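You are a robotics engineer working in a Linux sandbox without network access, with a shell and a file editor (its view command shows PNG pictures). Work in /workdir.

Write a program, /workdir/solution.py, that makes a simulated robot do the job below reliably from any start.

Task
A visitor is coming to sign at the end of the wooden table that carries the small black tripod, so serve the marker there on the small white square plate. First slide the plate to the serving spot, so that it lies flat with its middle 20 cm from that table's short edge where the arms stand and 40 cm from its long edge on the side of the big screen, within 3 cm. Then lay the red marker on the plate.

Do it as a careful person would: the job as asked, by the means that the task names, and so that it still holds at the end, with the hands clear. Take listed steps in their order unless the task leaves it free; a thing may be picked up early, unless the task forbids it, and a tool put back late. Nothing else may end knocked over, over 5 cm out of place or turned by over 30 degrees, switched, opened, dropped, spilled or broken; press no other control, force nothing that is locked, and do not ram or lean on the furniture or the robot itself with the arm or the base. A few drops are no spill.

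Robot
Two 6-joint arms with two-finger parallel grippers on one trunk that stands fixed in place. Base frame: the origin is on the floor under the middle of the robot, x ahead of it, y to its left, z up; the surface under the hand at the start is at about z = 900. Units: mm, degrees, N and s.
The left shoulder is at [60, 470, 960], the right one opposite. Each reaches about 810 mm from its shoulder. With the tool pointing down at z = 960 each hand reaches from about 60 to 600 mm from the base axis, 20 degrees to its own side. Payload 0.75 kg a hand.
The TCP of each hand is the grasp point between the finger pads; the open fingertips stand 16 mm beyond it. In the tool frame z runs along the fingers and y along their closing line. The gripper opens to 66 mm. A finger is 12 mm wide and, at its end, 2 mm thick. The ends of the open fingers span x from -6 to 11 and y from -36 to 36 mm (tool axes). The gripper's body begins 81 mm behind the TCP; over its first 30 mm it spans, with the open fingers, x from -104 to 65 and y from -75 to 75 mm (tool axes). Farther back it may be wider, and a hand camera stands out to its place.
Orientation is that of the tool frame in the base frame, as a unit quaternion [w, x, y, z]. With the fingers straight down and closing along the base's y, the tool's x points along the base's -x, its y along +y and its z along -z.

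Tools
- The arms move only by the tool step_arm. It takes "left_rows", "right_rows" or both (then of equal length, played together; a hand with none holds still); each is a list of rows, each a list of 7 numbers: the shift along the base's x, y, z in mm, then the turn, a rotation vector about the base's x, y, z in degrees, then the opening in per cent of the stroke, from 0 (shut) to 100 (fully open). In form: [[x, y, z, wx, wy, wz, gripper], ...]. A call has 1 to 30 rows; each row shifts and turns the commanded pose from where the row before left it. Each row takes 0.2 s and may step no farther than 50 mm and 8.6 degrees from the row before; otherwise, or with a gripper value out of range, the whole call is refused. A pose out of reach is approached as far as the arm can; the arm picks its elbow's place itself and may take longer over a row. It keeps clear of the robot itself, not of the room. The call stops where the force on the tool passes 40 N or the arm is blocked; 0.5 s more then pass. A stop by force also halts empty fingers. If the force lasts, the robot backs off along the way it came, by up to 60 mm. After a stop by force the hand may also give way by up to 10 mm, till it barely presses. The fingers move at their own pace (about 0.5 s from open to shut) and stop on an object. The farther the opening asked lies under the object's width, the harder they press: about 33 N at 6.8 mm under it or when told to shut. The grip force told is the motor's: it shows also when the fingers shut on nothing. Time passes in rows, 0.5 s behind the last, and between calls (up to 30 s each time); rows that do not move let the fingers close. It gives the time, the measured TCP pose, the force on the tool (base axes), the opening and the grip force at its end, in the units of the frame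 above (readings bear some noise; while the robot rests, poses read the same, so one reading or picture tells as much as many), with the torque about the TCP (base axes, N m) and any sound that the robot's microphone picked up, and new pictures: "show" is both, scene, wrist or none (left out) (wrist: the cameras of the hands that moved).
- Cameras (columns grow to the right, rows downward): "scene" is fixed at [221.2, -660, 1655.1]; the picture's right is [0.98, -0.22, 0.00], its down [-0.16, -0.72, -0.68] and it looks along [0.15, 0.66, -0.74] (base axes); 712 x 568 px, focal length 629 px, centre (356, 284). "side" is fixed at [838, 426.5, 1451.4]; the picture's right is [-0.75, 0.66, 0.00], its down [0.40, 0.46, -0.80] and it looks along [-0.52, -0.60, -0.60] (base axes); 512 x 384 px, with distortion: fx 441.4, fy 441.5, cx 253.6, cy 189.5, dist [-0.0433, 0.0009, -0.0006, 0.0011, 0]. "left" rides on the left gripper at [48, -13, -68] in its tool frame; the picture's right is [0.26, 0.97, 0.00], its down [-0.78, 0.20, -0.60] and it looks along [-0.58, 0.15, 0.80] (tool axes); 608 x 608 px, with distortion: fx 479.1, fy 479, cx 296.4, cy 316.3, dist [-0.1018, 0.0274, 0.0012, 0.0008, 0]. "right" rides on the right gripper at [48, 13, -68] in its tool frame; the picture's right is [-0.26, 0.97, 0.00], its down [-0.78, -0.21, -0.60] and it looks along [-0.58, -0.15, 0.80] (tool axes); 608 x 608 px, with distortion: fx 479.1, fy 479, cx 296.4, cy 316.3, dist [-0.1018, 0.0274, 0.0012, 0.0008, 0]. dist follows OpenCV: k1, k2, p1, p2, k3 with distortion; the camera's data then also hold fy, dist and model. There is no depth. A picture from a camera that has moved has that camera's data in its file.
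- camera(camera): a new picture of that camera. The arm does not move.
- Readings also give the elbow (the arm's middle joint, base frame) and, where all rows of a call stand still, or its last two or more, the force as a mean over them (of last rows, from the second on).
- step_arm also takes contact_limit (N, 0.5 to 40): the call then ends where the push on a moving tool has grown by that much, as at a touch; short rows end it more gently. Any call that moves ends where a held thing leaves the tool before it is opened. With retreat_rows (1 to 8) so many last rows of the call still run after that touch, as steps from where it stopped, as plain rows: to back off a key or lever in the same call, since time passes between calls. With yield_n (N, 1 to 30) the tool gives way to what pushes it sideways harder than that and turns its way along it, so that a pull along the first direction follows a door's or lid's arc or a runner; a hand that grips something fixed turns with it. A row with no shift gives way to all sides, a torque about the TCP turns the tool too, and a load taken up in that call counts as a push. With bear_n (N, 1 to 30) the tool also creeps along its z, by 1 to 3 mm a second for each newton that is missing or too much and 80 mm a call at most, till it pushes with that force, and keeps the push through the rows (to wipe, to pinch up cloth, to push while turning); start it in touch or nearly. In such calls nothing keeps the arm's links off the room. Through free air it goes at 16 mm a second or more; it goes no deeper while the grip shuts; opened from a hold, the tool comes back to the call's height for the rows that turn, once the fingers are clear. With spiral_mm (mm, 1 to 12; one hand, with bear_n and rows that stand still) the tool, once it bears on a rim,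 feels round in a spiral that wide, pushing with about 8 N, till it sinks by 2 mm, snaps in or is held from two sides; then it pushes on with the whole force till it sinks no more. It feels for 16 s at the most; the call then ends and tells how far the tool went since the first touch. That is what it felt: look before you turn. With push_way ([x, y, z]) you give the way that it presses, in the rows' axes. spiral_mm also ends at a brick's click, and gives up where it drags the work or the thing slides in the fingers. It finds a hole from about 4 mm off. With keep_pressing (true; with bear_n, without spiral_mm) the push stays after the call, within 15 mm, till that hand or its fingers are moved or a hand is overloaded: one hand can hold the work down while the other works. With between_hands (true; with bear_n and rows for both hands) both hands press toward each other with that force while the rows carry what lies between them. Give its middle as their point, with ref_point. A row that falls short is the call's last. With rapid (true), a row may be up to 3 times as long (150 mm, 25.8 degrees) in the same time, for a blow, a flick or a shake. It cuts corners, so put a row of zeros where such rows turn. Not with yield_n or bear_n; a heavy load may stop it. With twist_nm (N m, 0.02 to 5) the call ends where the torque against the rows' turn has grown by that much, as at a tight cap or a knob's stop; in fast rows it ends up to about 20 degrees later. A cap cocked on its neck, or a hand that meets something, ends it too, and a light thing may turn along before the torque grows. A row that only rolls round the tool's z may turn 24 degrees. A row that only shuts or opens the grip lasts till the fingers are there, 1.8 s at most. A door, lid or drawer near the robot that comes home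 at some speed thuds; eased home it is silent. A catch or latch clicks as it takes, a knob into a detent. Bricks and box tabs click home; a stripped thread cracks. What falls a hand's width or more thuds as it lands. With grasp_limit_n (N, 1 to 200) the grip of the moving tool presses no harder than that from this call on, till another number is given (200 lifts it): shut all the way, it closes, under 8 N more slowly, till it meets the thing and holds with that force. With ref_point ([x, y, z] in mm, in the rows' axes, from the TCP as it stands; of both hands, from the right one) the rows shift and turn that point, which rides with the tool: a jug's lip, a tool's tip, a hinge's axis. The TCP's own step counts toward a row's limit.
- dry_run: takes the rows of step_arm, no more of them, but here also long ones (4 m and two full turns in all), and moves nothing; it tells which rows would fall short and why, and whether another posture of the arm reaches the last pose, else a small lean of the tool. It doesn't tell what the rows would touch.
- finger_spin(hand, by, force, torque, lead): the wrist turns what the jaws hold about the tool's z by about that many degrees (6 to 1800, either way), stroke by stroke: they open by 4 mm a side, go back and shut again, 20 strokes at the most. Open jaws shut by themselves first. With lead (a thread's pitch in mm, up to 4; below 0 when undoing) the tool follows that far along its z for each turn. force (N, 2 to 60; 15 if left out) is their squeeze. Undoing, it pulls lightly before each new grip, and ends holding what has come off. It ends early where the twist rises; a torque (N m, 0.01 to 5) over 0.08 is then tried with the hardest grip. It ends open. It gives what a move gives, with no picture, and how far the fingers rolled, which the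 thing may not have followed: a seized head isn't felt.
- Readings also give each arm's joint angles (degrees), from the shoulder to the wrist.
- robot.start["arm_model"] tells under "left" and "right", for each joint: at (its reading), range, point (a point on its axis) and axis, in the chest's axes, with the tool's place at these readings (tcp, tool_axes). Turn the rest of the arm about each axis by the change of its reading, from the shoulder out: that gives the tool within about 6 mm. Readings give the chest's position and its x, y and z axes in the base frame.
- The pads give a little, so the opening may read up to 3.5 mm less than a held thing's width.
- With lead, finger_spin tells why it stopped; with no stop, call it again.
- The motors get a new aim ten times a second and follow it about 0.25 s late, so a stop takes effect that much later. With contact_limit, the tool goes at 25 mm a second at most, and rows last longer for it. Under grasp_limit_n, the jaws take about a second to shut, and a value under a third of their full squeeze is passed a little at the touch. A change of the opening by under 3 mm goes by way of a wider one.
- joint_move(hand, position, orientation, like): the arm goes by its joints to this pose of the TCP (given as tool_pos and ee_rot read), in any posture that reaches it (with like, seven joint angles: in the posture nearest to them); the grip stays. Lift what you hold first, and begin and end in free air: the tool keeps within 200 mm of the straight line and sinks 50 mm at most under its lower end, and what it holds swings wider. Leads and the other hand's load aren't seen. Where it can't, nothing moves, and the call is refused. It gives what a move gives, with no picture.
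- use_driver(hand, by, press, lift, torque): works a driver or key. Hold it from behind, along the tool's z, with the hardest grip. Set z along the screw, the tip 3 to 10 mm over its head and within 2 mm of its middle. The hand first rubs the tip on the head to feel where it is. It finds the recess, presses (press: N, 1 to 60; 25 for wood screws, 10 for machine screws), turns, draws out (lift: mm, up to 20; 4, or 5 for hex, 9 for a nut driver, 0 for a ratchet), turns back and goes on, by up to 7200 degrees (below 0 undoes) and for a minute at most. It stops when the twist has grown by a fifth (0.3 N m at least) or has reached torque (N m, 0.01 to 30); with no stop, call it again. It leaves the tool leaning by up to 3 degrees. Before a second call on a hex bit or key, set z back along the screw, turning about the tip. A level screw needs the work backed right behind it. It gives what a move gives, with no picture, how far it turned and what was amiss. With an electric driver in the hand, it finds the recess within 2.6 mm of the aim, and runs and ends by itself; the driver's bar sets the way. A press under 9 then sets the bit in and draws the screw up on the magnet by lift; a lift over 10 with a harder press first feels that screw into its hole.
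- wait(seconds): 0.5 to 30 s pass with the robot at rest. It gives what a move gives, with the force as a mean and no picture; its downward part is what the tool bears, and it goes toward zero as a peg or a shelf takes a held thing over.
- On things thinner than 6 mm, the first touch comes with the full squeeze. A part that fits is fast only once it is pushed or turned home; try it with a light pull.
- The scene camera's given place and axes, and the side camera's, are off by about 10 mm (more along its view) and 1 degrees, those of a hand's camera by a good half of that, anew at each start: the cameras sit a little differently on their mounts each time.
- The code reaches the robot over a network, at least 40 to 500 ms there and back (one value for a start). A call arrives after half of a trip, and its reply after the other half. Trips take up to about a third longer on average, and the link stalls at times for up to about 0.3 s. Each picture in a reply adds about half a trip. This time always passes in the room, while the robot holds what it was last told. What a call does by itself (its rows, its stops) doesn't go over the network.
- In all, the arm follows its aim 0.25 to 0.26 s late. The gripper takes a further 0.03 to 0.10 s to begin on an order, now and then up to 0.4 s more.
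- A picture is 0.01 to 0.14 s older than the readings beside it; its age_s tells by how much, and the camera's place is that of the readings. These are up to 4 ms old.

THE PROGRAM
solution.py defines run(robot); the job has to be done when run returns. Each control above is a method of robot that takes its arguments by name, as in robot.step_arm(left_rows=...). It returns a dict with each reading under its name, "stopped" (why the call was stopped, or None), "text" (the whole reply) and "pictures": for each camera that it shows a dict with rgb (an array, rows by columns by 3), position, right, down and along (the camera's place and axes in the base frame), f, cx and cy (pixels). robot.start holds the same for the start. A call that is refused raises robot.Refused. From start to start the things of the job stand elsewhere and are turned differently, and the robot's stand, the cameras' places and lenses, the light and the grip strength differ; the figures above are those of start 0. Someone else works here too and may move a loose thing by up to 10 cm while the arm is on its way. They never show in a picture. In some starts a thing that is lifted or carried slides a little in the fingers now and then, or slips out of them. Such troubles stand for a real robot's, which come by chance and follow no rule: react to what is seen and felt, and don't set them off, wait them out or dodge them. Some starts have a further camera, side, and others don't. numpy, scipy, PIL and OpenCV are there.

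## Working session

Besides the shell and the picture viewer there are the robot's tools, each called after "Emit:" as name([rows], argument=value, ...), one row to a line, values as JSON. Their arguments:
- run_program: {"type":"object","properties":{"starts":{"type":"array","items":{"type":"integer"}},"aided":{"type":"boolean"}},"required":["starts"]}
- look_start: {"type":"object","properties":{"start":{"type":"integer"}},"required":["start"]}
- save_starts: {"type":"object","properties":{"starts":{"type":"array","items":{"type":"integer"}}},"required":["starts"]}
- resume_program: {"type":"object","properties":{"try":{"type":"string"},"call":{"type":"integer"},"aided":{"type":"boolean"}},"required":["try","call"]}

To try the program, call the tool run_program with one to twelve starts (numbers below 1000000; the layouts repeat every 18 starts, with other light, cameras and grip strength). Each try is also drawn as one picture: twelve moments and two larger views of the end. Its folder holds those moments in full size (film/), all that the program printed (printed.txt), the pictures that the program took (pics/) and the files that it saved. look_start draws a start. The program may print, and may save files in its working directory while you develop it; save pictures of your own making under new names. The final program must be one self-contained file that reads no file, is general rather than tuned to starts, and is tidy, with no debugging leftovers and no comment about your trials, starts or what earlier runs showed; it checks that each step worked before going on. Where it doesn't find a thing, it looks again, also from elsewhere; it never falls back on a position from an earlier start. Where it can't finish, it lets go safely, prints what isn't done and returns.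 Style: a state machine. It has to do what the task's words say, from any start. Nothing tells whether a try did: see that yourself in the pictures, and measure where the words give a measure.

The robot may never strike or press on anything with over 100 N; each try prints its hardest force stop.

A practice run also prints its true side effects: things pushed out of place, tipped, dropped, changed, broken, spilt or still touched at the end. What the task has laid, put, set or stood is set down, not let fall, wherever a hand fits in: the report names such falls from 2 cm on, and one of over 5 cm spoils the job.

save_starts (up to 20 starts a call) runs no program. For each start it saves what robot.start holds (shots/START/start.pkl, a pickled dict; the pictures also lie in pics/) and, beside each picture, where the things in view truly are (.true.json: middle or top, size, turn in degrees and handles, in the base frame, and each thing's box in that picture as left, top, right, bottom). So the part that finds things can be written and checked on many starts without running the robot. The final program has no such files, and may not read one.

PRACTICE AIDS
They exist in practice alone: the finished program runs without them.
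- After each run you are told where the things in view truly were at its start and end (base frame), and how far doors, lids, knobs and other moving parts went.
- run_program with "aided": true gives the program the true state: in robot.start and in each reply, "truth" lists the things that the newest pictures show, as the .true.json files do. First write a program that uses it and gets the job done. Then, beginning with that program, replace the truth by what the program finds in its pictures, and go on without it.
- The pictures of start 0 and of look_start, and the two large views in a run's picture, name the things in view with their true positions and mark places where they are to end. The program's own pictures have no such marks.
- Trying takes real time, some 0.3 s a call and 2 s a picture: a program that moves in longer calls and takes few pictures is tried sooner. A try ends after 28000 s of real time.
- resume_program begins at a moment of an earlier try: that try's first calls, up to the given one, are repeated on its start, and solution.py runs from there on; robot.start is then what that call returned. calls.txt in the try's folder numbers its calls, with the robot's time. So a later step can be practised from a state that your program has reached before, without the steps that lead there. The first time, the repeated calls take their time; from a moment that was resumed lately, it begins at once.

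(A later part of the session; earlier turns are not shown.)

```bash
cd /workdir && ls && cat build.sh && wc -l src/*.py && cat src/a_vision.py
```

```text
__pycache__
build.sh
clean.py
ev1.py
ev2.py
ev3.py
ev4.py
exp1.py
exp2.py
exp3.py
explib.py
fr.pkl
fr.py
fr2.py
fr3.py
fr4.py
geo.py
keep_draft.py
kin.py
mont.py
pics
runs
sh.py
shots
sight.pkl
solution.py
src
start0
t.py
#!/bin/bash
cd /workdir
cat src/a_vision.py src/b_survey.py src/c_plan.py src/d_job.py > clean.py
if [ "$1" = debug ]; then cat clean.py src/z_debug.py > solution.py; else cp clean.py solution.py; fi
python3 -m py_compile solution.py
  330 src/a_vision.py
   63 src/b_survey.py
  188 src/c_plan.py
  436 src/d_job.py
   39 src/z_debug.py
 1056 total
"""Slide the white plate to the serving spot, then lay the red marker on it.

The fixed cameras measure the table, the plate and the marker; the hand cameras guide the fingers
over the last centimetres. Lengths are in mm and angles in degrees, in the robot's base frame.
"""
from collections import Counter, namedtuple
from itertools import product

import cv2
import numpy as np
from scipy.optimize import least_squares
from scipy.spatial.transform import Rotation

# The job: the spot lies this far from the table's short edge at the robot and from its long edge
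# on the side of the big screen, which is the robot's right.
FROM_NEAR_EDGE, FROM_SCREEN_EDGE = 200.0, 400.0
PLATE_TOLERANCE = 14.0    # leaves the rest of the allowed 30 mm to the cameras' error
MARKER_TOLERANCE = 22.0   # from the plate's middle

# The things.
TABLE_Z = 900.0
PLATE_SIDE, PLATE_THICKNESS = 95.0, 6.0
PLATE_Z = TABLE_Z + PLATE_THICKNESS
BARREL_LENGTH, CAP_LENGTH, MARKER_RADIUS = 90.0, 30.0, 7.5
MARKER_HALF = (BARREL_LENGTH + CAP_LENGTH) / 2
CLUTTER_HEIGHT = 42.0
SEARCH_AREA = ((120.0, 960.0), (-680.0, 520.0))   # x range, y range

# The robot. The toe is the fingertips' lowest corner when the hand leans, in tool axes.
SHOULDER = {"left": np.array([60.0, 470.0, 960.0]), "right": np.array([60.0, -470.0, 960.0])}
SIDE = {"left": 1, "right": -1}
EASY_REACH, FULL_REACH = 552.0, 596.0   # from the shoulder to the wrist
WRIST_TO_TCP = 200.0
MAX_LEAN = 48                           # any more, and the hand's camera nears the table
FULL_OPENING = 66.0
TOE = np.array([10.0, 0.0, 16.0])
UP = np.array([0.0, 0.0, 1.0])

Plate = namedtuple("Plate", "centre yaw")
Marker = namedtuple("Marker", "centre yaw ends")   # yaw runs from cap to tail; ends of the barrel
Sighting = namedtuple("Sighting", "view near_edge screen_edge plate marker")


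# -------------------------------------------------------------------------------- geometry


def direction(angle):
    return np.array([np.cos(np.radians(angle)), np.sin(np.radians(angle))])


def bearing(vector):
    return float(np.degrees(np.arctan2(vector[1], vector[0])))


def wrap(angle, period=360.0):
    return (angle + period / 2) % period - period / 2


def distance(a, b):
    """Distance as seen from above."""
    return float(np.linalg.norm(np.asarray(a)[:2] - np.asarray(b)[:2]))


def at_height(xy, z):
    xy = np.asarray(xy, float)[..., :2]
    return np.concatenate([xy, np.broadcast_to(z, xy.shape[:-1])[..., None]], -1)


def grid(x_range, y_range, step):
    xs, ys = np.arange(*x_range, step), np.arange(*y_range, step)
    return np.stack(np.meshgrid(xs, ys, indexing="ij"), -1)


def around(point, radius):
    return tuple((c - radius, c + radius) for c in point[:2])


def main_axes(points):
    """The mean of the points and their directions of spread, the widest first."""
    middle = points.mean(0)
    return middle, np.linalg.svd(points - middle, full_matrices=False)[2]


def turned(rotation_vector):
    return Rotation.from_rotvec(rotation_vector, degrees=True).as_matrix()


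def turn_between(axes, aim):
    return Rotation.from_matrix(aim @ axes.T).as_rotvec(degrees=True)


def middle_of(marker):
    """The marker's point of balance, between the middle of the whole and that of the barrel."""
    return marker.centre + CAP_LENGTH / 4 * direction(marker.yaw)


def attitude(heading, lean):
    """Tool axes for fingers that close level and lean from straight down toward the heading."""
    (ch, sh), (cl, sl) = direction(heading), direction(lean)
    return np.array([[-cl * ch, -sh, sl * ch], [-cl * sh, ch, sl * sh], [-sl, 0.0, -cl]])


# ---------------------------------------------------------------------------------- seeing


class View:
    """One picture with the place of its camera."""

    def __init__(self, name, picture):
        self.name = name
        self.rgb = np.asarray(picture["rgb"], np.float32) + 1
        self.position = np.array(picture["position"], float)
        self.axes = np.array([picture[k] for k in ("right", "down", "along")], float).T
        self.focal = np.array([picture["f"], picture.get("fy", picture["f"])], float)
        self.middle = np.array([picture["cx"], picture["cy"]], float)
        self.dist = np.array(picture.get("dist", np.zeros(5)), float)
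        self.wood_warmth, self.wood_light = self._wood_colour()

    def _wood_colour(self):
        rgb = self.rgb[::4, ::4].reshape(-1, 3)
        total = rgb.sum(1)
        warmth = (rgb[:, 0] - rgb[:, 2]) / total
        wood = (total > 0.6 * np.percentile(total, 97)) & (warmth > 0.1)
        if wood.mean() < 0.02:
            return 0.2, float(np.percentile(total, 90))
        return float(np.median(warmth[wood])), float(np.median(total[wood]))

    def correct(self, change):
        """Shifts the camera by change[:3] and turns it by change[3:]."""
        self.position = self.position + change[:3]
        self.axes = turned(change[3:]) @ self.axes

    def pixels(self, points):
        local = (points - self.position) @ self.axes
        depth = np.maximum(local[..., 2], 1e-3)
        x, y = local[..., 0] / depth, local[..., 1] / depth
        outside = x * x + y * y > 1.5
        x, y = np.where(outside, 0, x), np.where(outside, 0, y)
        r2 = x * x + y * y
        k1, k2, p1, p2, k3 = self.dist
        radial = 1 + r2 * (k1 + r2 * (k2 + r2 * k3))
        bent = np.stack([x * radial + 2 * p1 * x * y + p2 * (r2 + 2 * x * x),
                         y * radial + 2 * p2 * x * y + p1 * (r2 + 2 * y * y)], -1)
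        return np.where(outside[..., None], -10.0, bent * self.focal + self.middle)

    def colours(self, cells, z):
        """The colours of a two-dimensional array of places at one height, and which are seen."""
        uv = self.pixels(at_height(cells, z)).astype(np.float32)
        height, width = self.rgb.shape[:2]
        seen = np.all((uv >= 1) & (uv <= [width - 2, height - 2]), -1)
        rgb = cv2.remap(self.rgb, uv[..., 0], uv[..., 1], cv2.INTER_LINEAR,
                        borderMode=cv2.BORDER_REPLICATE)
        return rgb, seen

    def shades(self, cells, z):
        """Warmth (red over blue) and lightness, both 1 on average wood, and which are seen."""
        rgb, seen = self.colours(cells, z)
        total = rgb.sum(-1)
        warmth = (rgb[..., 0] - rgb[..., 2]) / total
        return warmth / self.wood_warmth, total / self.wood_light, seen

    def red(self, cells, z):
        rgb, seen = self.colours(cells, z)
        r, g, b = np.moveaxis(rgb, -1, 0)
        return seen & (r > 1.6 * g) & (r - g > 30) & (abs(g - b) < 0.22 * (r - b))

    def white_and_other(self, cells, z):
        """How much each place is plate and how much it is not; hidden places are neither."""
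        warmth, light, seen = self.shades(cells, z)
        shown = (seen & (light > 0.5) & ~self.red(cells, z)).astype(np.float32)
        white = shown * np.clip((0.7 - warmth) / 0.3, 0, 1) * np.clip((light - 0.5) / 0.2, 0, 1)
        return white, shown - white


def square_masks(yaw, step):
    """Masks of the plate's face and of a band round it."""
    reach = step * np.ceil(0.9 * PLATE_SIDE / step)
    cells = grid(*around((step / 4, step / 4), reach + step / 4), step)
    out = np.maximum(abs(cells @ direction(yaw)), abs(cells @ direction(yaw + 90))) - PLATE_SIDE / 2
    face = np.clip(0.5 - out / step, 0, 1)
    band = np.clip(0.5 - (out - 14) / step, 0, 1) - face
    return face / face.sum(), band / face.sum()


def find_plate(view, area=SEARCH_AREA):
    """Fits a white square that has wood round it. A part of it may be hidden."""
    step = 3.0
    cells = grid(*area, step)
    images = view.white_and_other(cells, PLATE_Z)
    best = None
    for yaw in range(0, 90, 5):
        sums = [cv2.filter2D(image, -1, mask, borderType=cv2.BORDER_CONSTANT)
                for image, mask in product(images, square_masks(yaw, step))]
        white_face, white_band, other_face, other_band = sums
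        score = white_face - 2 * other_face - 2 * white_band + 0.3 * other_band
        k = np.unravel_index(np.argmax(score), score.shape)
        if best is None or score[k] > best[0]:
            best = score[k], Plate(cells[k], float(yaw)), [s[k] for s in sums]
    _, plate, (white_face, white_band, other_face, other_band) = best
    if white_face < 0.45 or other_face > 0.3 * white_face or white_band > 0.5 * other_band:
        return None
    return plate


def plate_outline(view, plate):
    """Points on each of the plate's four sides, as this view shows them."""
    sides = []
    across = np.arange(-12.0, 12.1, 0.5)
    for yaw in plate.yaw + np.arange(0, 360, 90):
        out, along = direction(yaw), direction(yaw + 90)
        rim = plate.centre + out * PLATE_SIDE / 2 + np.arange(-32.0, 33, 4)[:, None] * along
        faces_camera = (view.position[:2] - rim[0]) @ out > 0
        z = PLATE_Z - faces_camera * PLATE_THICKNESS / 2
        warmth, light, seen = view.shades(rim[:, None] + across[:, None] * out, z)
        inner, outer = warmth[:, :8].mean(1), warmth[:, -8:].mean(1)
        clear = seen.all(1) & (light.min(1) > 0.4) & (outer - inner > 0.3)
        white = (outer[:, None] - warmth) / np.maximum(outer - inner, 0.3)[:, None]
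        offset = across[0] - 0.25 + 0.5 * np.clip(2 * white - 0.5, 0, 1).sum(1)
        sides.append(at_height(rim + offset[:, None] * out, z)[clear])
    return sides


def find_marker(view, area=SEARCH_AREA, rests_on=TABLE_Z):
    """Finds the red barrel, and which of its ends bears the black cap."""
    step, z = 1.5, rests_on + MARKER_RADIUS
    cells = grid(*area, step)
    red = cv2.morphologyEx(view.red(cells, z).astype(np.uint8), cv2.MORPH_CLOSE, np.ones((3, 3)))
    _, labels, stats, _ = cv2.connectedComponentsWithStats(red)
    for k in 1 + np.argsort(-stats[1:, cv2.CC_STAT_AREA])[:4]:
        spots = cells[labels == k]
        if len(spots) * step ** 2 < 300:
            break
        middle, (axis, side) = main_axes(spots)
        along, across = (spots - middle) @ axis, (spots - middle) @ side
        if not 7 < np.sqrt(12) * across.std() < 32 or np.sum(abs(across) < 3) < 20:
            continue
        ends = middle + np.percentile(along[abs(across) < 3], [0.5, 99.5])[:, None] * axis
        outward = np.arange(6.0, 20, 2)[:, None] * axis
        _, light, seen = view.shades(np.stack([ends[0] - outward, ends[1] + outward]), z)
        darkness = np.where(seen, light < 0.4, 0.5).mean(1)
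        if darkness[1] > darkness[0]:
            ends, axis, seen = ends[::-1], -axis, seen[::-1]
        # The outline belongs to the barrel's skin, not to its axis: undo that parallax.
        to_camera = view.position - at_height(ends, z)
        ahead = to_camera[:, :2] @ axis
        shift = ahead * MARKER_RADIUS / np.sqrt((to_camera ** 2).sum(1) - ahead ** 2)
        ends = ends + np.array([shift[0], -abs(shift[1])])[:, None] * axis
        whole = seen[:, 0]
        if not whole.any() or not 0.7 < distance(*ends) / BARREL_LENGTH < 1.3:
            continue
        centres = ends + np.array([[MARKER_HALF - CAP_LENGTH], [-MARKER_HALF]]) * axis
        return Marker(centres[whole].mean(0), bearing(axis), ends if whole.all() else None)
    return None


def find_edge(view, outward):
    """Points on the straight edge of the table top that faces about this bearing, or None."""
    step, strip, gap = 2.0, 3, 30
    centre, span = np.mean(SEARCH_AREA, 1), np.ptp(SEARCH_AREA, axis=1) / 2
    depth, length = abs(direction(outward)) @ span, abs(direction(outward + 90)) @ span
    local = grid((-0.2 * depth, depth), (-length, length), step)[:, ::4]
    inner, outer = slice(None, -2 * strip), slice(2 * strip, None)
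    best = None
    for angle in outward + np.arange(-12.0, 12.1, 1.0):
        cells = centre + local[..., :1] * direction(angle) + local[..., 1:] * direction(angle + 90)
        warmth, light, seen = view.shades(cells, TABLE_Z)
        wood = seen & (warmth > 0.55) & (light > 0.7)
        changes = (warmth[outer] < 0.6 * warmth[inner]) | (light[outer] < 0.85 * light[inner])
        wood_beyond = np.cumsum(wood[::-1], 0)[::-1][strip + gap:]
        wood_beyond = np.pad(wood_beyond, ((0, gap - strip), (0, 0)))
        ends = wood[inner] & seen[outer] & changes & (wood_beyond < 15)
        score = np.convolve(ends.sum(1) - (wood_beyond > 40).sum(1), np.ones(5) / 5, "same")
        k = int(np.argmax(score))
        if best is None or score[k] > best[0]:
            best = score[k], cells[k + strip][ends[k]], direction(angle)
    score, points, out = best
    points = trace_edge(view, points, out) if score >= 12 else None
    if points is None:
        return None
    # From outside, the slab's darker side shows as well: the top ends at the inner step.
    slant = (view.position[:2] - points.mean(0)) @ out / (view.position[2] - TABLE_Z)
    if slant > 0.05:
        inward = np.arange(2.0, 75 * slant + 12)
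        light = view.shades(points[:, None] - inward[:, None] * out, TABLE_Z)[1]
        gain = np.median(light[:, 8:] / light[:, :-8], 0)
        peak = int(np.argmax(gain))
        if peak > 0 and gain[peak] > 1.12:
            points = trace_edge(view, points - inward[peak + 4] * out, out)
    return None if points is None else at_height(points, TABLE_Z)


def trace_edge(view, points, out):
    """Moves points onto the nearest step in colour and keeps those that lie on one line."""
    if len(points) < 12:
        return None
    across = np.arange(-7.0, 7.1, 0.5)
    rgb, _ = view.colours(points[:, None] + across[:, None] * out, TABLE_Z)
    change = np.linalg.norm(rgb[:, 4:] - rgb[:, :-4], axis=-1) ** 4 + 1e-6
    kept = points = points + (change @ across[2:-2] / change.sum(1))[:, None] * out
    for limit in (4.0, 2.5, 1.5):
        middle, (_, normal) = main_axes(kept)
        kept = points[abs((points - middle) @ normal) < limit]
        if len(kept) < 12:
            return None
    return kept


def mount_error(view, tcp, axes, opening):
    """How far a hand camera sits from its stated place, in tool axes, judged by where it sees
    the two fingertips. None unless both stand out clearly."""
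    dark = cv2.GaussianBlur(view.rgb.sum(2), (0, 0), 1.0) < 0.5 * view.wood_light
    _, labels = cv2.connectedComponents(dark.astype(np.uint8))
    tips, found = [], []
    for sign in (-1, 1):
        tip = tcp + axes @ (TOE + [0, sign * (opening / 2 + 1), 0])
        expected = view.pixels(tip)
        inside = view.pixels(tip + axes @ [-4, 2 * sign, -14])
        column, row = np.clip(inside, 0, np.array(dark.shape[::-1]) - 1).astype(int)
        finger = np.argwhere(dark & (labels == labels[row, column]))[:, ::-1]
        finger = finger[np.linalg.norm(finger - expected, axis=1) < 120]
        if len(finger) == 0:
            return None
        forward = (expected - inside) / np.linalg.norm(expected - inside) + [0, -1]
        tips.append(tip)
        found.append(finger[np.argmax(finger @ forward)])
    fit = least_squares(lambda shift: (view.pixels(np.array(tips) - shift) - found).ravel(),
                        np.zeros(3))
    if abs(fit.fun).max() > 6 or np.linalg.norm(fit.x) > 18:
        return None
    return axes.T @ fit.x
```

```bash
cd /workdir && cat src/b_survey.py src/c_plan.py
```

```text
def line_ends(points):
    """Two points that stand for a straight run of points."""
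    middle, axes = main_axes(points)
    return middle + np.std((points - middle) @ axes[0]) * np.array([[-1.0], [1.0]]) * axes[0]


def solve_survey(sightings):
    """Corrects the cameras until they agree on one square-cornered table, one square plate and
    one marker. Returns the serving spot and each camera's correction, or None."""
    near = [s.near_edge for s in sightings if s.near_edge is not None]
    screen = [s.screen_edge for s in sightings if s.screen_edge is not None]
    plates = [s.plate for s in sightings if s.plate]
    markers = [s.marker for s in sightings if s.marker]
    if not (near and screen and plates):
        return None
    marker = markers[0] if markers else Marker(np.zeros(2), 0.0, None)
    # Unknowns: x, y and turn of the spot, of the plate and of the marker; then for each view a
    # shift, a turn and how much blur swells the plate.
    of_spot, of_plate, of_marker = range(3)
    guess = np.r_[near[0][:, 0].mean() + FROM_NEAR_EDGE, screen[0][:, 1].mean() + FROM_SCREEN_EDGE,
                  0.0, plates[0].centre, plates[0].yaw, marker.centre, marker.yaw,
                  np.zeros(7 * len(sightings))]
    spread = [np.full(9, 300.0)]
    # A measurement says: these points lie so far from that thing's middle, along this bearing.
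    measurements = []
    for k, (view, near_edge, screen_edge, plate, pen) in enumerate(sightings):
        spread.append([6, 6, 6, 2, 2, 2, 0.6] if view.name in SHOULDER
                      else [10, 10, 10, 0.8, 0.8, 0.8, 0.6])
        found = []
        if near_edge is not None:
            found.append((line_ends(near_edge), of_spot, 180, FROM_NEAR_EDGE, 1.0))
        if screen_edge is not None:
            found.append((line_ends(screen_edge), of_spot, -90, FROM_SCREEN_EDGE, 1.0))
        if plate:
            first = 90 * round((plate.yaw - plates[0].yaw) / 90)
            found += [(line_ends(points), of_plate, first + 90 * side, PLATE_SIDE / 2, 0.6)
                      for side, points in enumerate(plate_outline(view, plate)) if len(points) >= 6]
        if pen and pen.ends is not None and abs(wrap(pen.yaw - marker.yaw)) < 30:
            ends = at_height(pen.ends, TABLE_Z + MARKER_RADIUS)
            found += [(ends, of_marker, 90, 0.0, 1.5),
                      (ends[:1], of_marker, 0, CAP_LENGTH - MARKER_HALF, 3.0),
                      (ends[1:], of_marker, 0, MARKER_HALF, 3.0)]
        measurements += [(k, *point, *rest) for points, *rest in found for point in points]
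    spread, rows = np.concatenate(spread), np.array(measurements)
    which, points, thing = rows[:, 0].astype(int), rows[:, 1:4], rows[:, 4].astype(int)
    turn, offset, error = rows[:, 5:].T
    cameras = np.array([s.view.position for s in sightings])[which]

    def misfit(unknown):
        pose, change = unknown[:9].reshape(3, 3)[thing], unknown[9:].reshape(-1, 7)[which]
        origin = cameras + change[:, :3]
        rays = Rotation.from_rotvec(change[:, 3:6], degrees=True).apply(points - cameras)
        hits = origin + rays * ((points[:, 2] - origin[:, 2]) / rays[:, 2])[:, None]
        reached = ((hits[:, :2] - pose[:, :2]) * direction(pose[:, 2] + turn).T).sum(1)
        off = (reached - offset - change[:, 6] * (thing == of_plate)) / error
        return np.r_[off / (1 + (off / 3) ** 2) ** 0.25, (unknown - guess) / spread]

    fit = least_squares(misfit, guess, x_scale="jac")
    if fit.cost > 45:
        return None
    return fit.x[:2], {s.view.name: c[:6] for s, c in zip(sightings, fit.x[9:].reshape(-1, 7))}


# -------------------------------------------------------------------------------- planning

Hold = namedtuple("Hold", "hand heading lean opening")
Slide = namedtuple("Slide", "hold route")
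# The toe grips so far ahead of the marker's middle; the marker is laid at another heading.
Pick = namedtuple("Pick", "hold toe ahead lay_heading")


class Clutter:
    """How far each place on the table is from the dark things that stand on it."""
    STEP, MARGIN = 3.0, 30.0

    def __init__(self, views, marker):
        cells = grid(*SEARCH_AREA, self.STEP)
        shown = np.zeros(cells.shape[:2], bool)
        free = shown.copy()
        for view in views:
            _, light, seen = view.shades(cells, TABLE_Z + 5)
            dark = cv2.dilate((seen & (light < 0.5)).astype(np.uint8), np.ones((3, 3))) > 0
            shown |= seen
            free |= seen & ~dark
        if marker:
            along, across = ((cells - marker.centre) @ direction(marker.yaw + a) for a in (0, 90))
            free |= (abs(along) < MARKER_HALF + 12) & (abs(across) < MARKER_RADIUS + 10)
        self.room = self.STEP * cv2.distanceTransform((free | ~shown).astype(np.uint8),
                                                      cv2.DIST_L2, 5)

    def gaps(self, balls):
        """Clearance of balls (x, y, z, radius) from the clutter."""
        index = np.rint((balls[:, :2] - np.array(SEARCH_AREA)[:, 0]) / self.STEP).astype(int)
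        beside = self.room[tuple(np.clip(index, 0, np.array(self.room.shape) - 1).T)]
        above = balls[:, 2] - TABLE_Z - CLUTTER_HEIGHT
        return np.where(above > 0, np.hypot(beside, above), beside) - balls[:, 3]

    def crowding(self, balls):
        """0 for balls that keep well clear, 1 for each that just touches."""
        return float(np.sum(np.clip(1 - self.gaps(balls) / self.MARGIN, 0, None) ** 2))


def hand_balls(hold, toe):
    """Balls round the low parts of a hand: camera, mount, fingers and the ends of their rail."""
    half, camera = hold.opening / 2, -14 * SIDE[hold.hand]
    finger = [(5, half + 2, 12, 5), (8, half + 6, -8, 12), (14, half + 10, -36, 18),
              (10, 58, -96, 22)]
    balls = np.array([(53, camera, -75, 15), (50, camera, -100, 15), (-80, 0, -110, 30)] +
                     [(x, sign * y, z, r) for x, y, z, r in finger for sign in (-1, 1)], float)
    balls[:, :3] = toe + (balls[:, :3] - TOE) @ attitude(hold.heading, hold.lean).T
    return balls


def shoulder_to_wrist(hand, toe, aim):
    return toe - aim @ (TOE + [0, 0, WRIST_TO_TCP]) - SHOULDER[hand]


def nearest_reached(hand, toe, aim):
    """The place itself, or the nearest at that height that the arm reaches. Only close to the
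    table may the arm stretch fully."""
    arm = shoulder_to_wrist(hand, toe, aim)
    reach = np.interp(toe[2] - TABLE_Z, [40, 100], [FULL_REACH, EASY_REACH])
    excess = np.linalg.norm(arm[:2]) - np.sqrt(reach ** 2 - arm[2] ** 2)
    return toe - at_height(max(excess, 0.0) * direction(bearing(arm)), 0.0)


def strain(hold, toe):
    """How awkward a place is: a nearly stretched arm moves coarsely and takes its own friction
    for a blow. Infinite out of reach."""
    arm = shoulder_to_wrist(hold.hand, toe, attitude(hold.heading, hold.lean))
    if (np.linalg.norm(arm) > FULL_REACH or np.linalg.norm(arm[:2]) < 170
            or abs(wrap(hold.heading - bearing(arm))) > 105):
        return np.inf
    return (max(np.linalg.norm(arm) - EASY_REACH, 0.0) / 15) ** 3


def along_route(route, longest_step):
    """Evenly spaced places on each leg of a route, each with its share of the whole way."""
    places = [route[0]]
    for a, b in zip(route, route[1:]):
        places += list(np.linspace(a, b, int(distance(a, b) / longest_step) + 2)[1:])
    gone = np.cumsum([distance(a, b) + 1e-6 for a, b in zip(places, places[1:])])
    return list(zip(places[1:], gone / gone[-1]))


def plan_route(start, end, cost_at):
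    """The cheapest way from start to end, straight or by one corner: its cost and its places.
    cost_at(place, share of the way) is the cost of passing there."""
    options = []
    for corner in [(start + end) / 2] + [start + r * direction(a)
                                         for r in (20, 45, 90) for a in range(0, 360, 30)]:
        length = distance(start, corner) + distance(corner, end)
        cost = sum(cost_at(*step) for step in along_route([start, corner, end], 12.0))
        options.append((cost + length / 25, [start, corner, end]))
    return min(options, key=lambda option: option[0])


def plan_slide(clutter, plate, spot):
    """Chooses the hand and its lean for pressing on the plate, and the plate's way."""
    ends = [at_height(p, PLATE_Z) for p in (plate.centre, spot)]
    options = []
    for hand, turn, lean in product(SHOULDER, range(-30, 31, 10), range(24, MAX_LEAN + 1, 3)):
        hold = Hold(hand, bearing(ends[1] - SHOULDER[hand]) + turn, lean, 24.0)
        cost = sum(strain(hold, toe + 20 * UP) + 2 * clutter.crowding(hand_balls(hold, toe))
                   for toe in ends)
        options.append((cost + lean / 10 + (turn / 20) ** 2, hold))
    cost, hold = min(options)
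    if cost == np.inf:
        return None
    rim = np.array([direction(plate.yaw + a) * PLATE_SIDE / 2 + direction(plate.yaw + a + 90) * s
                    for a in range(0, 360, 90) for s in np.arange(-3, 3) * PLATE_SIDE / 6])

    def cost_at(place, _):
        toe = at_height(place, PLATE_Z)
        load = np.column_stack([at_height(place + rim, PLATE_Z), np.zeros(len(rim))])
        return clutter.crowding(np.vstack([load, hand_balls(hold, toe)])) + 0.2 * strain(hold, toe)

    return Slide(hold, plan_route(plate.centre, spot, cost_at)[1])


def plan_pick(clutter, marker, goal, plate_yaw):
    """Chooses a grip on the barrel from which the marker can also be laid at the goal. At the
    edge of the arm's reach the fingers come down askew and turn the marker as they shut."""
    options = []
    for hand, lean in product(SHOULDER, range(15, MAX_LEAN + 1, 3)):
        lays = []
        for turn in range(-60, 61, 10):
            hold = Hold(hand, bearing(goal - SHOULDER[hand]) + turn, lean, 30.0)
            off_diagonal = wrap(hold.heading - plate_yaw - 45, 90)
            lays.append(((turn / 45) ** 2 + (off_diagonal / 45) ** 2 + strain(hold, goal + 25 * UP)
                         + 3 * clutter.crowding(hand_balls(hold, goal)), hold.heading))
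        lay_cost, lay_heading = min(lays)
        for flip, askew, tailward in product((0, 180), range(-35, 36, 5), (-7, 0, 10)):
            toe = at_height(middle_of(marker) + tailward * direction(marker.yaw), TABLE_Z)
            hold = Hold(hand, wrap(marker.yaw + flip + askew), lean, FULL_OPENING)
            effort = lay_cost + strain(hold, toe + 25 * UP)
            if effort == np.inf:
                continue
            for opening in (FULL_OPENING, 54.0, 42.0):
                hold = hold._replace(opening=opening)
                along, across = abs(direction(askew))
                slack = opening / 2 * along - 15 * across - MARKER_RADIUS
                cost = (effort + ((lean - 21) / 20) ** 2 + (askew / 20) ** 2 + (tailward / 15) ** 2
                        + (10 / max(slack, 1.0)) ** 2 + 3 * clutter.crowding(hand_balls(hold, toe)))
                options.append((cost, Pick(hold, toe, -tailward if flip else tailward, lay_heading)))
    return min(options, key=lambda option: option[0])[1] if options else None


def plan_carry(clutter, pick, goal):
    """Toe places and headings that take the held marker to the goal, as low as is safe."""
    turn = wrap(pick.lay_heading - pick.hold.heading)
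    end = goal[:2] + pick.ahead * direction(pick.lay_heading)
    options = []
    for z in TABLE_Z + np.array([30.0, 36.0, 42.0]):

        def cost_at(place, share):
            hold = pick.hold._replace(heading=pick.hold.heading + share * turn, opening=15.0)
            toe = at_height(place, z)
            load = [(*(place + (s - pick.ahead) * direction(hold.heading)), z, MARKER_RADIUS)
                    for s in np.linspace(-MARKER_HALF, MARKER_HALF, 7) * 1.1]
            return (clutter.crowding(np.vstack([load, hand_balls(hold, toe)]))
                    + 0.2 * strain(hold, toe))

        cost, route = plan_route(pick.toe[:2], end, cost_at)
        options.append((cost + (z - TABLE_Z) / 8, z, route))
    _, z, route = min(options, key=lambda option: option[:2])
    return [(at_height(place, z), pick.hold.heading + share * turn)
            for place, share in [(route[0], 0.0)] + along_route(route, 80.0)]


def resting_places(hand, cameras, targets):
    """Toe places and headings for an idle hand, those that hide the targets least first.
    From the last two in the list below, its camera overlooks the table."""
    options = []
    for rank, (inward, out, up) in enumerate([(35, 320, 160), (0, 320, 160), (-40, 320, 160),
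                                              (20, 400, 190), (50, 400, 190)]):
        heading = -SIDE[hand] * inward
        toe = at_height(SHOULDER[hand][:2] + out * direction(heading), TABLE_Z + up)
        wrist = toe + 215 * UP
        elbow = at_height(SHOULDER[hand], wrist[2])
        balls = [(toe + 30 * UP, 60), (toe + 115 * UP, 120)]
        balls += [(elbow + share * (wrist - elbow), 75) for share in (0.4, 0.6, 0.8, 1.0)]
        hiding = 0.0
        for camera, target, (centre, radius) in product(cameras, targets, balls):
            sight = at_height(target, TABLE_Z) - camera
            miss = np.linalg.norm(np.cross(centre - camera, sight)) / np.linalg.norm(sight)
            hiding += max(0.0, radius + 30 - miss)
        options.append((hiding + 10 * rank, rank, toe, heading))
    return [option[2:] for option in sorted(options)]
```

```bash
cd /workdir && cat src/d_job.py src/z_debug.py
```

```text
# ---------------------------------------------------------------------------------- moving


class Linkage:
    """The joints of one arm."""

    def __init__(self, model, chest):
        self.zero, self.hinges = np.array(model["at"], float), np.array(model["axis"], float)
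        self.points, self.tcp = np.add(chest, model["point"]), np.add(chest, model["tcp"])
        self.axes = np.array(model["tool_axes"], float).T

    def pose(self, angles):
        """The TCP and the tool's axes at these joint angles."""
        turns = turned(self.hinges * (angles - self.zero)[:, None])
        tcp, axes = self.tcp, self.axes
        for point, turn in zip(self.points[::-1], turns[::-1]):
            tcp, axes = point + turn @ (tcp - point), turn @ axes
        return tcp, axes

    def angles(self, toe, aim, near):
        """The joint angles, close to the given ones, that put the toe there."""

        def miss(angles):
            tcp, axes = self.pose(angles)
            return np.r_[tcp + axes @ TOE - toe, 200 * (axes - aim).ravel(), 0.01 * (angles - near)]

        return least_squares(miss, near, method="lm").x


class Arm:
    """One arm. Its joints are soft, so each move starts from where the toe is read to be."""
    TRAVEL_Z = TABLE_Z + 100
    # How far friction makes each joint trail its command, either way.
    SLACK = np.array([0.15, 0.95, 0.0, 0.4, 0.18, 0.2, 0.22])

    def __init__(self, robot, hand, readings):
        self.robot, self.hand, self.readings = robot, hand, readings
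        self.linkage = Linkage(robot.start["arm_model"][hand], robot.start["chest position"])
        self.lead = np.zeros(7)     # by how much the command is ahead of each joint
        self.aim = self.axes        # the tool axes that are wanted
        self.opening = FULL_OPENING
        self.mount = None           # the camera's mounting error, once measured

    @property
    def tcp(self):
        return np.array(self.readings[self.hand + "_tool_pos"], float)

    @property
    def axes(self):
        return Rotation.from_quat(np.roll(self.readings[self.hand + "_ee_rot"], -1)).as_matrix()

    @property
    def toe(self):
        return self.tcp + self.axes @ TOE

    @property
    def angles(self):
        return np.array(self.readings[self.hand + "_joint angles"], float)

    @property
    def width(self):
        return float(self.readings[self.hand + "_grip_width"])

    def send(self, steps, **options):
        """Plays steps (shift and turn) at the present opening. False if the arm was stopped."""
        rows = [[*map(float, step), 100 * self.opening / FULL_OPENING] for step in steps]
        for first in range(0, len(rows), 30):
            reply = self.robot.step_arm(**{self.hand + "_rows": rows[first:first + 30]}, **options)
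            self.readings.update(reply)
            if reply["stopped"]:
                print(f"The {self.hand} arm was stopped: {reply['stopped']}")
                self.lead = np.zeros(7)
                return False
        return True

    def glide(self, toe, pace):
        """Goes straight toward a place at pace mm a row, turning to the aim. Each joint's slack
        is taken up just before that joint has to move."""
        start, axes = self.toe, self.axes
        turn = turn_between(axes, self.aim)
        count = int(max(np.linalg.norm(toe - start) / pace, np.linalg.norm(turn) / 5)) + 1
        way = [self.linkage.angles(start, axes, self.angles)] * 3
        for share in np.arange(1, count + 1) / count:
            aim = turned(share * turn) @ axes
            place = nearest_reached(self.hand, start + share * (toe - start), aim)
            way.append(self.linkage.angles(place, aim, way[-1]))
        poses = [self.linkage.pose(way[0] + self.lead)]
        wanted, passed = self.lead, way[0]
        for angles, coming in zip(way[1:], way[3:] + way[-1:] * 2):
            moves = abs(coming - passed) > 0.1
            wanted = np.where(moves, np.sign(coming - passed) * self.SLACK, wanted)
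            passed = np.where(moves, coming, passed)
            self.lead = self.lead + np.clip(wanted - self.lead, -self.SLACK, self.SLACK)
            poses.append(self.linkage.pose(angles + self.lead))
        return self.send([np.r_[b[0] - a[0], turn_between(a[1], b[1])]
                          for a, b in zip(poses, poses[1:])])

    def move(self, toe, aim=None, pace=30.0, within=5.0):
        """Brings the toe to a place, or as near as the arm reaches. True if it got there."""
        self.aim = self.aim if aim is None else aim
        toe = nearest_reached(self.hand, toe, self.aim)
        for _ in range(3):
            if not self.glide(toe, pace):
                return False
            if np.linalg.norm(toe - self.toe) < within:
                break
        return np.linalg.norm(toe - self.toe) < within + 10

    def rise(self, z, pace=10.0):
        """Goes straight up, unless the toe is that high already."""
        return self.toe[2] > z - 10 or self.move(at_height(self.toe, z), pace=pace, within=10.0)

    def travel(self, toe, aim):
        """Goes to a place by way of a height that clears the low things on the table."""
        return (self.rise(self.TRAVEL_Z, 20.0)
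                and self.move(at_height(toe, max(toe[2], self.TRAVEL_Z)), aim, within=20.0))

    def bear(self, shift=(0.0, 0.0), rows=8):
        """Bears down lightly, and goes sideways meanwhile."""
        before = self.angles
        if not self.send([np.r_[shift, np.zeros(4)] / rows] * rows, bear_n=2, push_way=[0, 0, -1]):
            return False
        moved = self.angles - before
        self.lead = np.where(abs(moved) > 0.15, np.sign(moved) * self.SLACK, self.lead)
        return True

    def touch(self, surface):
        """Sinks until it bears lightly. True if that is at the height of the surface."""
        if not self.move(at_height(self.toe, surface + 10), pace=6.0, within=7.0):
            return False
        for _ in range(8):
            before = self.toe[2]
            if not self.bear():
                return False
            if before - self.toe[2] < 1.0 or self.toe[2] < surface - 15:
                break
        return abs(self.toe[2] - surface) < 15

    def grip(self, opening, rows=1, **options):
        self.opening = opening
        return self.send(np.zeros((rows, 6)), **options)

    def holds_marker(self):
        return self.opening < MARKER_RADIUS and 8 < self.width < 2 * MARKER_RADIUS + 7

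    def look(self):
        reply = self.robot.camera(camera=self.hand)
        view = View(self.hand, reply["pictures"][self.hand])
        if self.mount is None and self.width > 20:
            self.mount = mount_error(view, self.tcp, self.axes, self.width)
        if self.mount is not None:
            view.position = view.position + self.axes @ self.mount
        return view


def viewpoint(toe, aim):
    """Where the toe stands back so that the hand camera sees what lies at its goal."""
    return toe + aim @ [20.0, 0.0, -115.0]


def over_plate(view, place):
    """Whether the view shows the plate's face, and no wood, close round this place."""
    white, other = view.white_and_other(grid(*around(place, 20), 2.0), PLATE_Z)
    return white.mean() > 0.12 and other.sum() < 0.2 * white.sum()


def marker_aside(view, arm):
    """How far to the left of the toe the barrel passes between the fingers, or None."""
    ahead, left = (direction(bearing(arm.axes[:, 1]) + a) for a in (-90, 0))
    local = grid((-12, 12), (-arm.width / 2, arm.width / 2), 1.0)
    cells = arm.toe[:2] + local[..., :1] * ahead + local[..., 1:] * left
    red = view.red(cells, arm.toe[2] + MARKER_RADIUS)
    return float(local[..., 1][red].mean()) if red.sum() > 100 else None


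# --------------------------------------------------------------------------------- the job


class Job:
    """A state machine: each state is a method that returns the next one."""
    CARRY_HEIGHT, HOVER_HEIGHT = 24.0, 32.0
    TRIES = {"survey": 6, "look": 30, "search": 8, "reach_plate": 8, "reach_marker": 8}

    def __init__(self, robot):
        self.robot = robot
        readings = dict(robot.start)
        self.arms = {hand: Arm(robot, hand, readings) for hand in SHOULDER}
        self.cameras = {name: np.array(picture["position"], float)
                        for name, picture in robot.start["pictures"].items() if name not in SHOULDER}
        self.visits = Counter()
        self.corrections = {}
        self.spot = self.plate = self.marker = self.clutter = None
        self.plate_served = False
        self.arm = self.slide = self.pick = None
        self.arm_offset = np.zeros(2)   # the working arm's readings less the cameras' measure

    def run(self):
        state = self.survey
        while state:
            self.visits[state.__name__] += 1
            if self.visits[state.__name__] > self.TRIES.get(state.__name__, np.inf):
                state = self.give_up
            try:
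                state = state()
            except self.robot.Refused as refusal:
                print(f"A call was refused: {refusal}")
                state = self.give_up if state != self.give_up else None

    # Helpers.

    def fixed_views(self):
        views = [View(name, self.robot.camera(camera=name)["pictures"][name])
                 for name in self.cameras]
        for view in views:
            view.correct(self.corrections.get(view.name, np.zeros(6)))
        return views

    def clear_hands(self, choice=0):
        """Takes the hands up and back, to where they hide the least (or the next best place)."""
        targets = [thing.centre for thing in (self.plate, self.marker) if thing]
        targets.append(np.mean(SEARCH_AREA, 1) if self.spot is None else self.spot)
        clear = True
        for arm in sorted(self.arms.values(), key=lambda arm: arm.toe[2]):
            places = resting_places(arm.hand, self.cameras.values(), targets)
            toe, heading = places[choice % len(places)]
            if np.linalg.norm(arm.toe - toe) > 30:
                clear &= arm.rise(arm.TRAVEL_Z, 25.0)
                arm.opening = FULL_OPENING
                clear &= arm.travel(toe, attitude(heading, 0))
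        return clear

    def locate(self, views):
        """Finds the plate and the marker, by the fixed cameras where they show them."""

        def agreed(find):
            found = {view: find(view) for view in views}
            fixed = [t for view, t in found.items() if t and view.name in self.cameras]
            things = fixed or [t for t in found.values() if t][:1]
            if not things or distance(things[0].centre, things[-1].centre) > 25:
                return None, found
            return things[0]._replace(centre=np.mean([t.centre for t in things], 0)), found

        self.plate, plates = agreed(find_plate)
        self.marker, markers = agreed(find_marker)
        if self.marker_on_plate(PLATE_SIDE / 2):
            self.marker, markers = agreed(lambda view: find_marker(view, rests_on=PLATE_Z))
        # A hand camera helps to map the clutter once it is lined up with the others.
        lined_up = [view for view in views if view.name in self.cameras]
        for view in views:
            shifts = [thing.centre - seen[view].centre for thing, seen
                      in ((self.plate, plates), (self.marker, markers)) if thing and seen[view]]
            if view.name in SHOULDER and shifts and np.linalg.norm(shifts[0]) < 45:
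                view.position = view.position + at_height(np.mean(shifts, 0), 0.0)
                lined_up.append(view)
        self.clutter = Clutter(lined_up, self.marker)

    def marker_on_plate(self, within):
        return bool(self.plate and self.marker
                    and distance(self.marker.centre, self.plate.centre) < within)

    def release(self, surface):
        """Sets the held marker down below the hand, opens gently and lifts the fingers off."""
        arm = self.arm
        landed = arm.touch(surface)
        for opening in (2 * MARKER_RADIUS + 4, 24.0, 32.0):
            arm.grip(opening, rows=2)
        arm.rise(surface + self.HOVER_HEIGHT, pace=5.0)
        return landed

    # States.

    def survey(self):
        """Measures the table's corner, and with it the spot and the cameras' errors."""
        attempt = self.visits["survey"] - 1
        if attempt:
            self.clear_hands(attempt - 1)
        sightings = [Sighting(view, find_edge(view, 180), find_edge(view, -90),
                              find_plate(view), find_marker(view)) for view in self.fixed_views()]
        for arm in self.arms.values():
            view = arm.look()
            sightings.append(Sighting(view, None, None, find_plate(view), find_marker(view)))
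        solved = solve_survey(sightings)
        if not solved:
            return self.survey
        self.spot, self.corrections = solved
        return self.look

    def look(self):
        """With the hands out of the way, sees how things lie and chooses the next step."""
        self.clear_hands()
        self.locate(self.fixed_views() + [arm.look() for arm in self.arms.values()])
        return self.choose()

    def search(self):
        """Looks again with the arms elsewhere."""
        self.clear_hands(self.visits["search"])
        self.locate(self.fixed_views() + [arm.look() for arm in self.arms.values()])
        return self.choose()

    def choose(self):
        if not self.plate:
            return self.search
        error = distance(self.plate.centre, self.spot)
        self.plate_served = error < PLATE_TOLERANCE * (1.5 if self.plate_served else 1.0)
        if not self.plate_served:
            return self.reach_plate
        if not self.marker:
            return self.search
        return self.finish if self.marker_on_plate(MARKER_TOLERANCE) else self.reach_marker

    def reach_plate(self):
        """Puts the fingertips on the plate's middle."""
        self.slide = plan_slide(self.clutter, self.plate, self.spot)
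        if not self.slide:
            return self.search
        hold = self.slide.hold
        self.arm = arm = self.arms[hold.hand]
        aim, centre = attitude(hold.heading, hold.lean), self.plate.centre
        if not arm.travel(viewpoint(at_height(centre, PLATE_Z), aim), aim):
            return self.look
        seen = find_plate(arm.look(), around(centre, 150))
        if not seen or distance(seen.centre, centre) > 40:
            return self.look
        arm.opening = hold.opening
        if not arm.move(at_height(seen.centre, PLATE_Z + self.HOVER_HEIGHT), pace=20.0, within=7.0):
            return self.look
        if not (over_plate(arm.look(), arm.toe) and arm.touch(PLATE_Z)
                and over_plate(arm.look(), arm.toe)):
            return self.look
        return self.slide_plate

    def slide_plate(self):
        """Bears lightly on the plate and takes it along to the spot."""
        arm = self.arm
        offset = arm.toe[:2] - self.plate.centre
        for place in self.slide.route + [self.spot] * 3:
            shift = place + offset - arm.toe[:2]
            length = np.linalg.norm(shift)
            if length > 4 and not (arm.bear(shift, rows=int(length / 6) + 2)
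                                   and over_plate(arm.look(), arm.toe)):
                break
        arm.rise(PLATE_Z + self.HOVER_HEIGHT, pace=6.0)
        return self.look

    def reach_marker(self):
        """Brings the open fingers down on both sides of the barrel."""
        self.pick = pick = plan_pick(self.clutter, self.marker, self.plate)
        if not pick:
            return self.search
        self.arm = arm = self.arms[pick.hold.hand]
        surface = PLATE_Z if self.marker_on_plate(PLATE_SIDE / 2) else TABLE_Z
        aim = attitude(pick.hold.heading, pick.hold.lean)
        arm.opening = pick.hold.opening
        if not arm.travel(viewpoint(pick.toe, aim), aim):
            return self.look
        for height in (self.HOVER_HEIGHT + 15, self.HOVER_HEIGHT):
            seen = find_marker(arm.look(), around(self.marker.centre, 150), surface)
            if (not seen or distance(seen.centre, self.marker.centre) > 40
                    or abs(wrap(seen.yaw - self.marker.yaw, 180)) > 15):
                return self.look
            self.arm_offset = seen.centre - self.marker.centre
            if not arm.move(at_height(pick.toe[:2] + self.arm_offset, surface + height),
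                            pace=15.0, within=7.0):
                return self.look
        if not arm.touch(surface):
            return self.look
        aside = marker_aside(arm.look(), arm)
        if aside is None or abs(aside) > arm.width / 2 - MARKER_RADIUS:
            return self.look
        return self.grasp_marker

    def grasp_marker(self):
        arm = self.arm
        self.arm_offset = arm.toe[:2] - self.pick.toe[:2]
        for opening in (*np.arange(arm.opening - 10, 2 * MARKER_RADIUS, -10), 0.0):
            arm.grip(opening)
        arm.grip(0.0, rows=2)
        if arm.holds_marker() and arm.rise(arm.toe[2] + self.CARRY_HEIGHT, 6.0) and arm.holds_marker():
            return self.carry_marker
        return self.put_back

    def carry_marker(self):
        """Carries it low, so that it could not fall far, until it hangs over the plate."""
        arm, pick = self.arm, self.pick
        end = self.plate.centre + pick.ahead * direction(pick.lay_heading)
        height = self.CARRY_HEIGHT + PLATE_THICKNESS
        (corner, _), crowding = plan_carry(self.clutter, pick, end, height)
        start = pick.toe[:2]
        first = distance(start, corner)
        length = first + distance(corner, end)
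        turn = wrap(pick.lay_heading - pick.hold.heading)
        for gone in np.unique(np.r_[first / 2, first, (first + length) / 2, length]):
            place = [np.interp(gone, [0, first, length], c) for c in zip(start, corner, end)]
            aim = attitude(pick.hold.heading + turn * gone / max(length, 1.0), pick.hold.lean)
            if not (arm.move(at_height(place + self.arm_offset, TABLE_Z + height), aim, pace=12.0,
                             within=7.0 if gone == length else 20.0) and arm.holds_marker()):
                return self.put_back
        return self.lay_marker

    def lay_marker(self):
        arm = self.arm
        if not over_plate(arm.look(), arm.toe):
            return self.put_back
        self.release(PLATE_Z)
        return self.look

    def put_back(self):
        """Sets the marker down where it lay, if it is still in the hand."""
        arm, hold = self.arm, self.pick.hold
        if arm.holds_marker():
            place = at_height(self.pick.toe[:2] + self.arm_offset, arm.toe[2])
            arm.move(place, attitude(hold.heading, hold.lean), pace=12.0)
        if arm.holds_marker():
            self.release(TABLE_Z)
        else:
            arm.grip(32.0)
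        return self.look

    def finish(self):
        print(f"Done: the plate lies {distance(self.plate.centre, self.spot):.0f} mm from the spot, "
              f"the marker {distance(self.marker.centre, self.plate.centre):.0f} mm from its middle.")

    def give_up(self):
        if self.arm and self.arm.holds_marker():
            self.release(TABLE_Z)
        self.clear_hands()
        if not self.plate_served:
            print("Not done: the plate is not known to lie at the serving spot.")
        if not self.marker_on_plate(MARKER_TOLERANCE):
            print("Not done: the marker is not known to lie on the middle of the plate.")


def run(robot):
    Job(robot).run()


import pickle as _pk, functools as _ft
class _Rec:
    def __init__(s,r): s.r=r; s.start=r.start; s.Refused=r.Refused; s.log=[('start',{},r.start)]; s.n=0; s.job=None
    def __getattr__(s,name):
        f=getattr(s.r,name)
        def g(**k):
            o=f(**k); s.n+=1; s.log.append((name,k,o))
            T={t['name']:t for t in o.get('truth',[])}
            tr=' '.join(f"{a}={T[b]['centre']}/{T[b]['yaw']:.0f}" for a,b in(('P','coaster with transfer'),('M','red marker')) if b in T)
            if name=='step_arm':
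                h='left' if 'left_rows' in k else 'right'; rows=np.array(k[h+'_rows'])
                R=Rotation.from_quat(np.roll(o[h+'_ee_rot'],-1)).as_matrix(); toe=np.array(o[h+'_tool_pos'])+R@TOE
                print(f"  {s.n} t={o['time']:.1f} {h[0]} n={len(rows)} d={rows[:,:3].sum(0).round(0)} g={rows[-1,6]:.0f} {'B' if 'bear_n' in k else ''} -> toe={toe.round(1)} F={np.round(o[h+'_force'])} w={o[h+'_grip_width']} {o.get('heard') or ''} {'REACH' if 'out of reach' in o['text'] else ''}")
            else: print(f"  {s.n} {name} {k} {tr}")
            return o
        return g
def _trace(name):
    f=globals()[name]
    def g(*a,**k):
        r=f(*a,**k)
        if name=='mount_error' and r is None: return r
        if name in('find_plate','find_marker') and r is not None: print('    ',name,a[0].name,r.centre.round(1),round(r.yaw)); return r
        with np.printoptions(precision=1,suppress=True): print('    ',name,getattr(a[0],'name',''),'->',str(r).replace('\n','').replace('array','').replace('np.float64','')[:260])
        return r
    globals()[name]=g
for _n in ['find_plate','find_marker','mount_error','solve_survey','plan_slide','plan_pick','plan_carry','over_plate','marker_aside']: _trace(_n)
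for _n in [n for n in vars(Job) if n in 'survey look search reach_plate slide_plate reach_marker grasp_marker carry_marker lay_marker put_back finish give_up confirm scan'.split()]:
    def _w(f):
        @_ft.wraps(f)
        def g(self): print('STATE',f.__name__); return f(self)
        return g
    setattr(Job,_n,_w(getattr(Job,_n)))
def run(robot):
    np.set_printoptions(suppress=True)
    r=_Rec(robot)
    try: Job(r).run()
    finally: _pk.dump(r.log,open('log.pkl','wb'))
```

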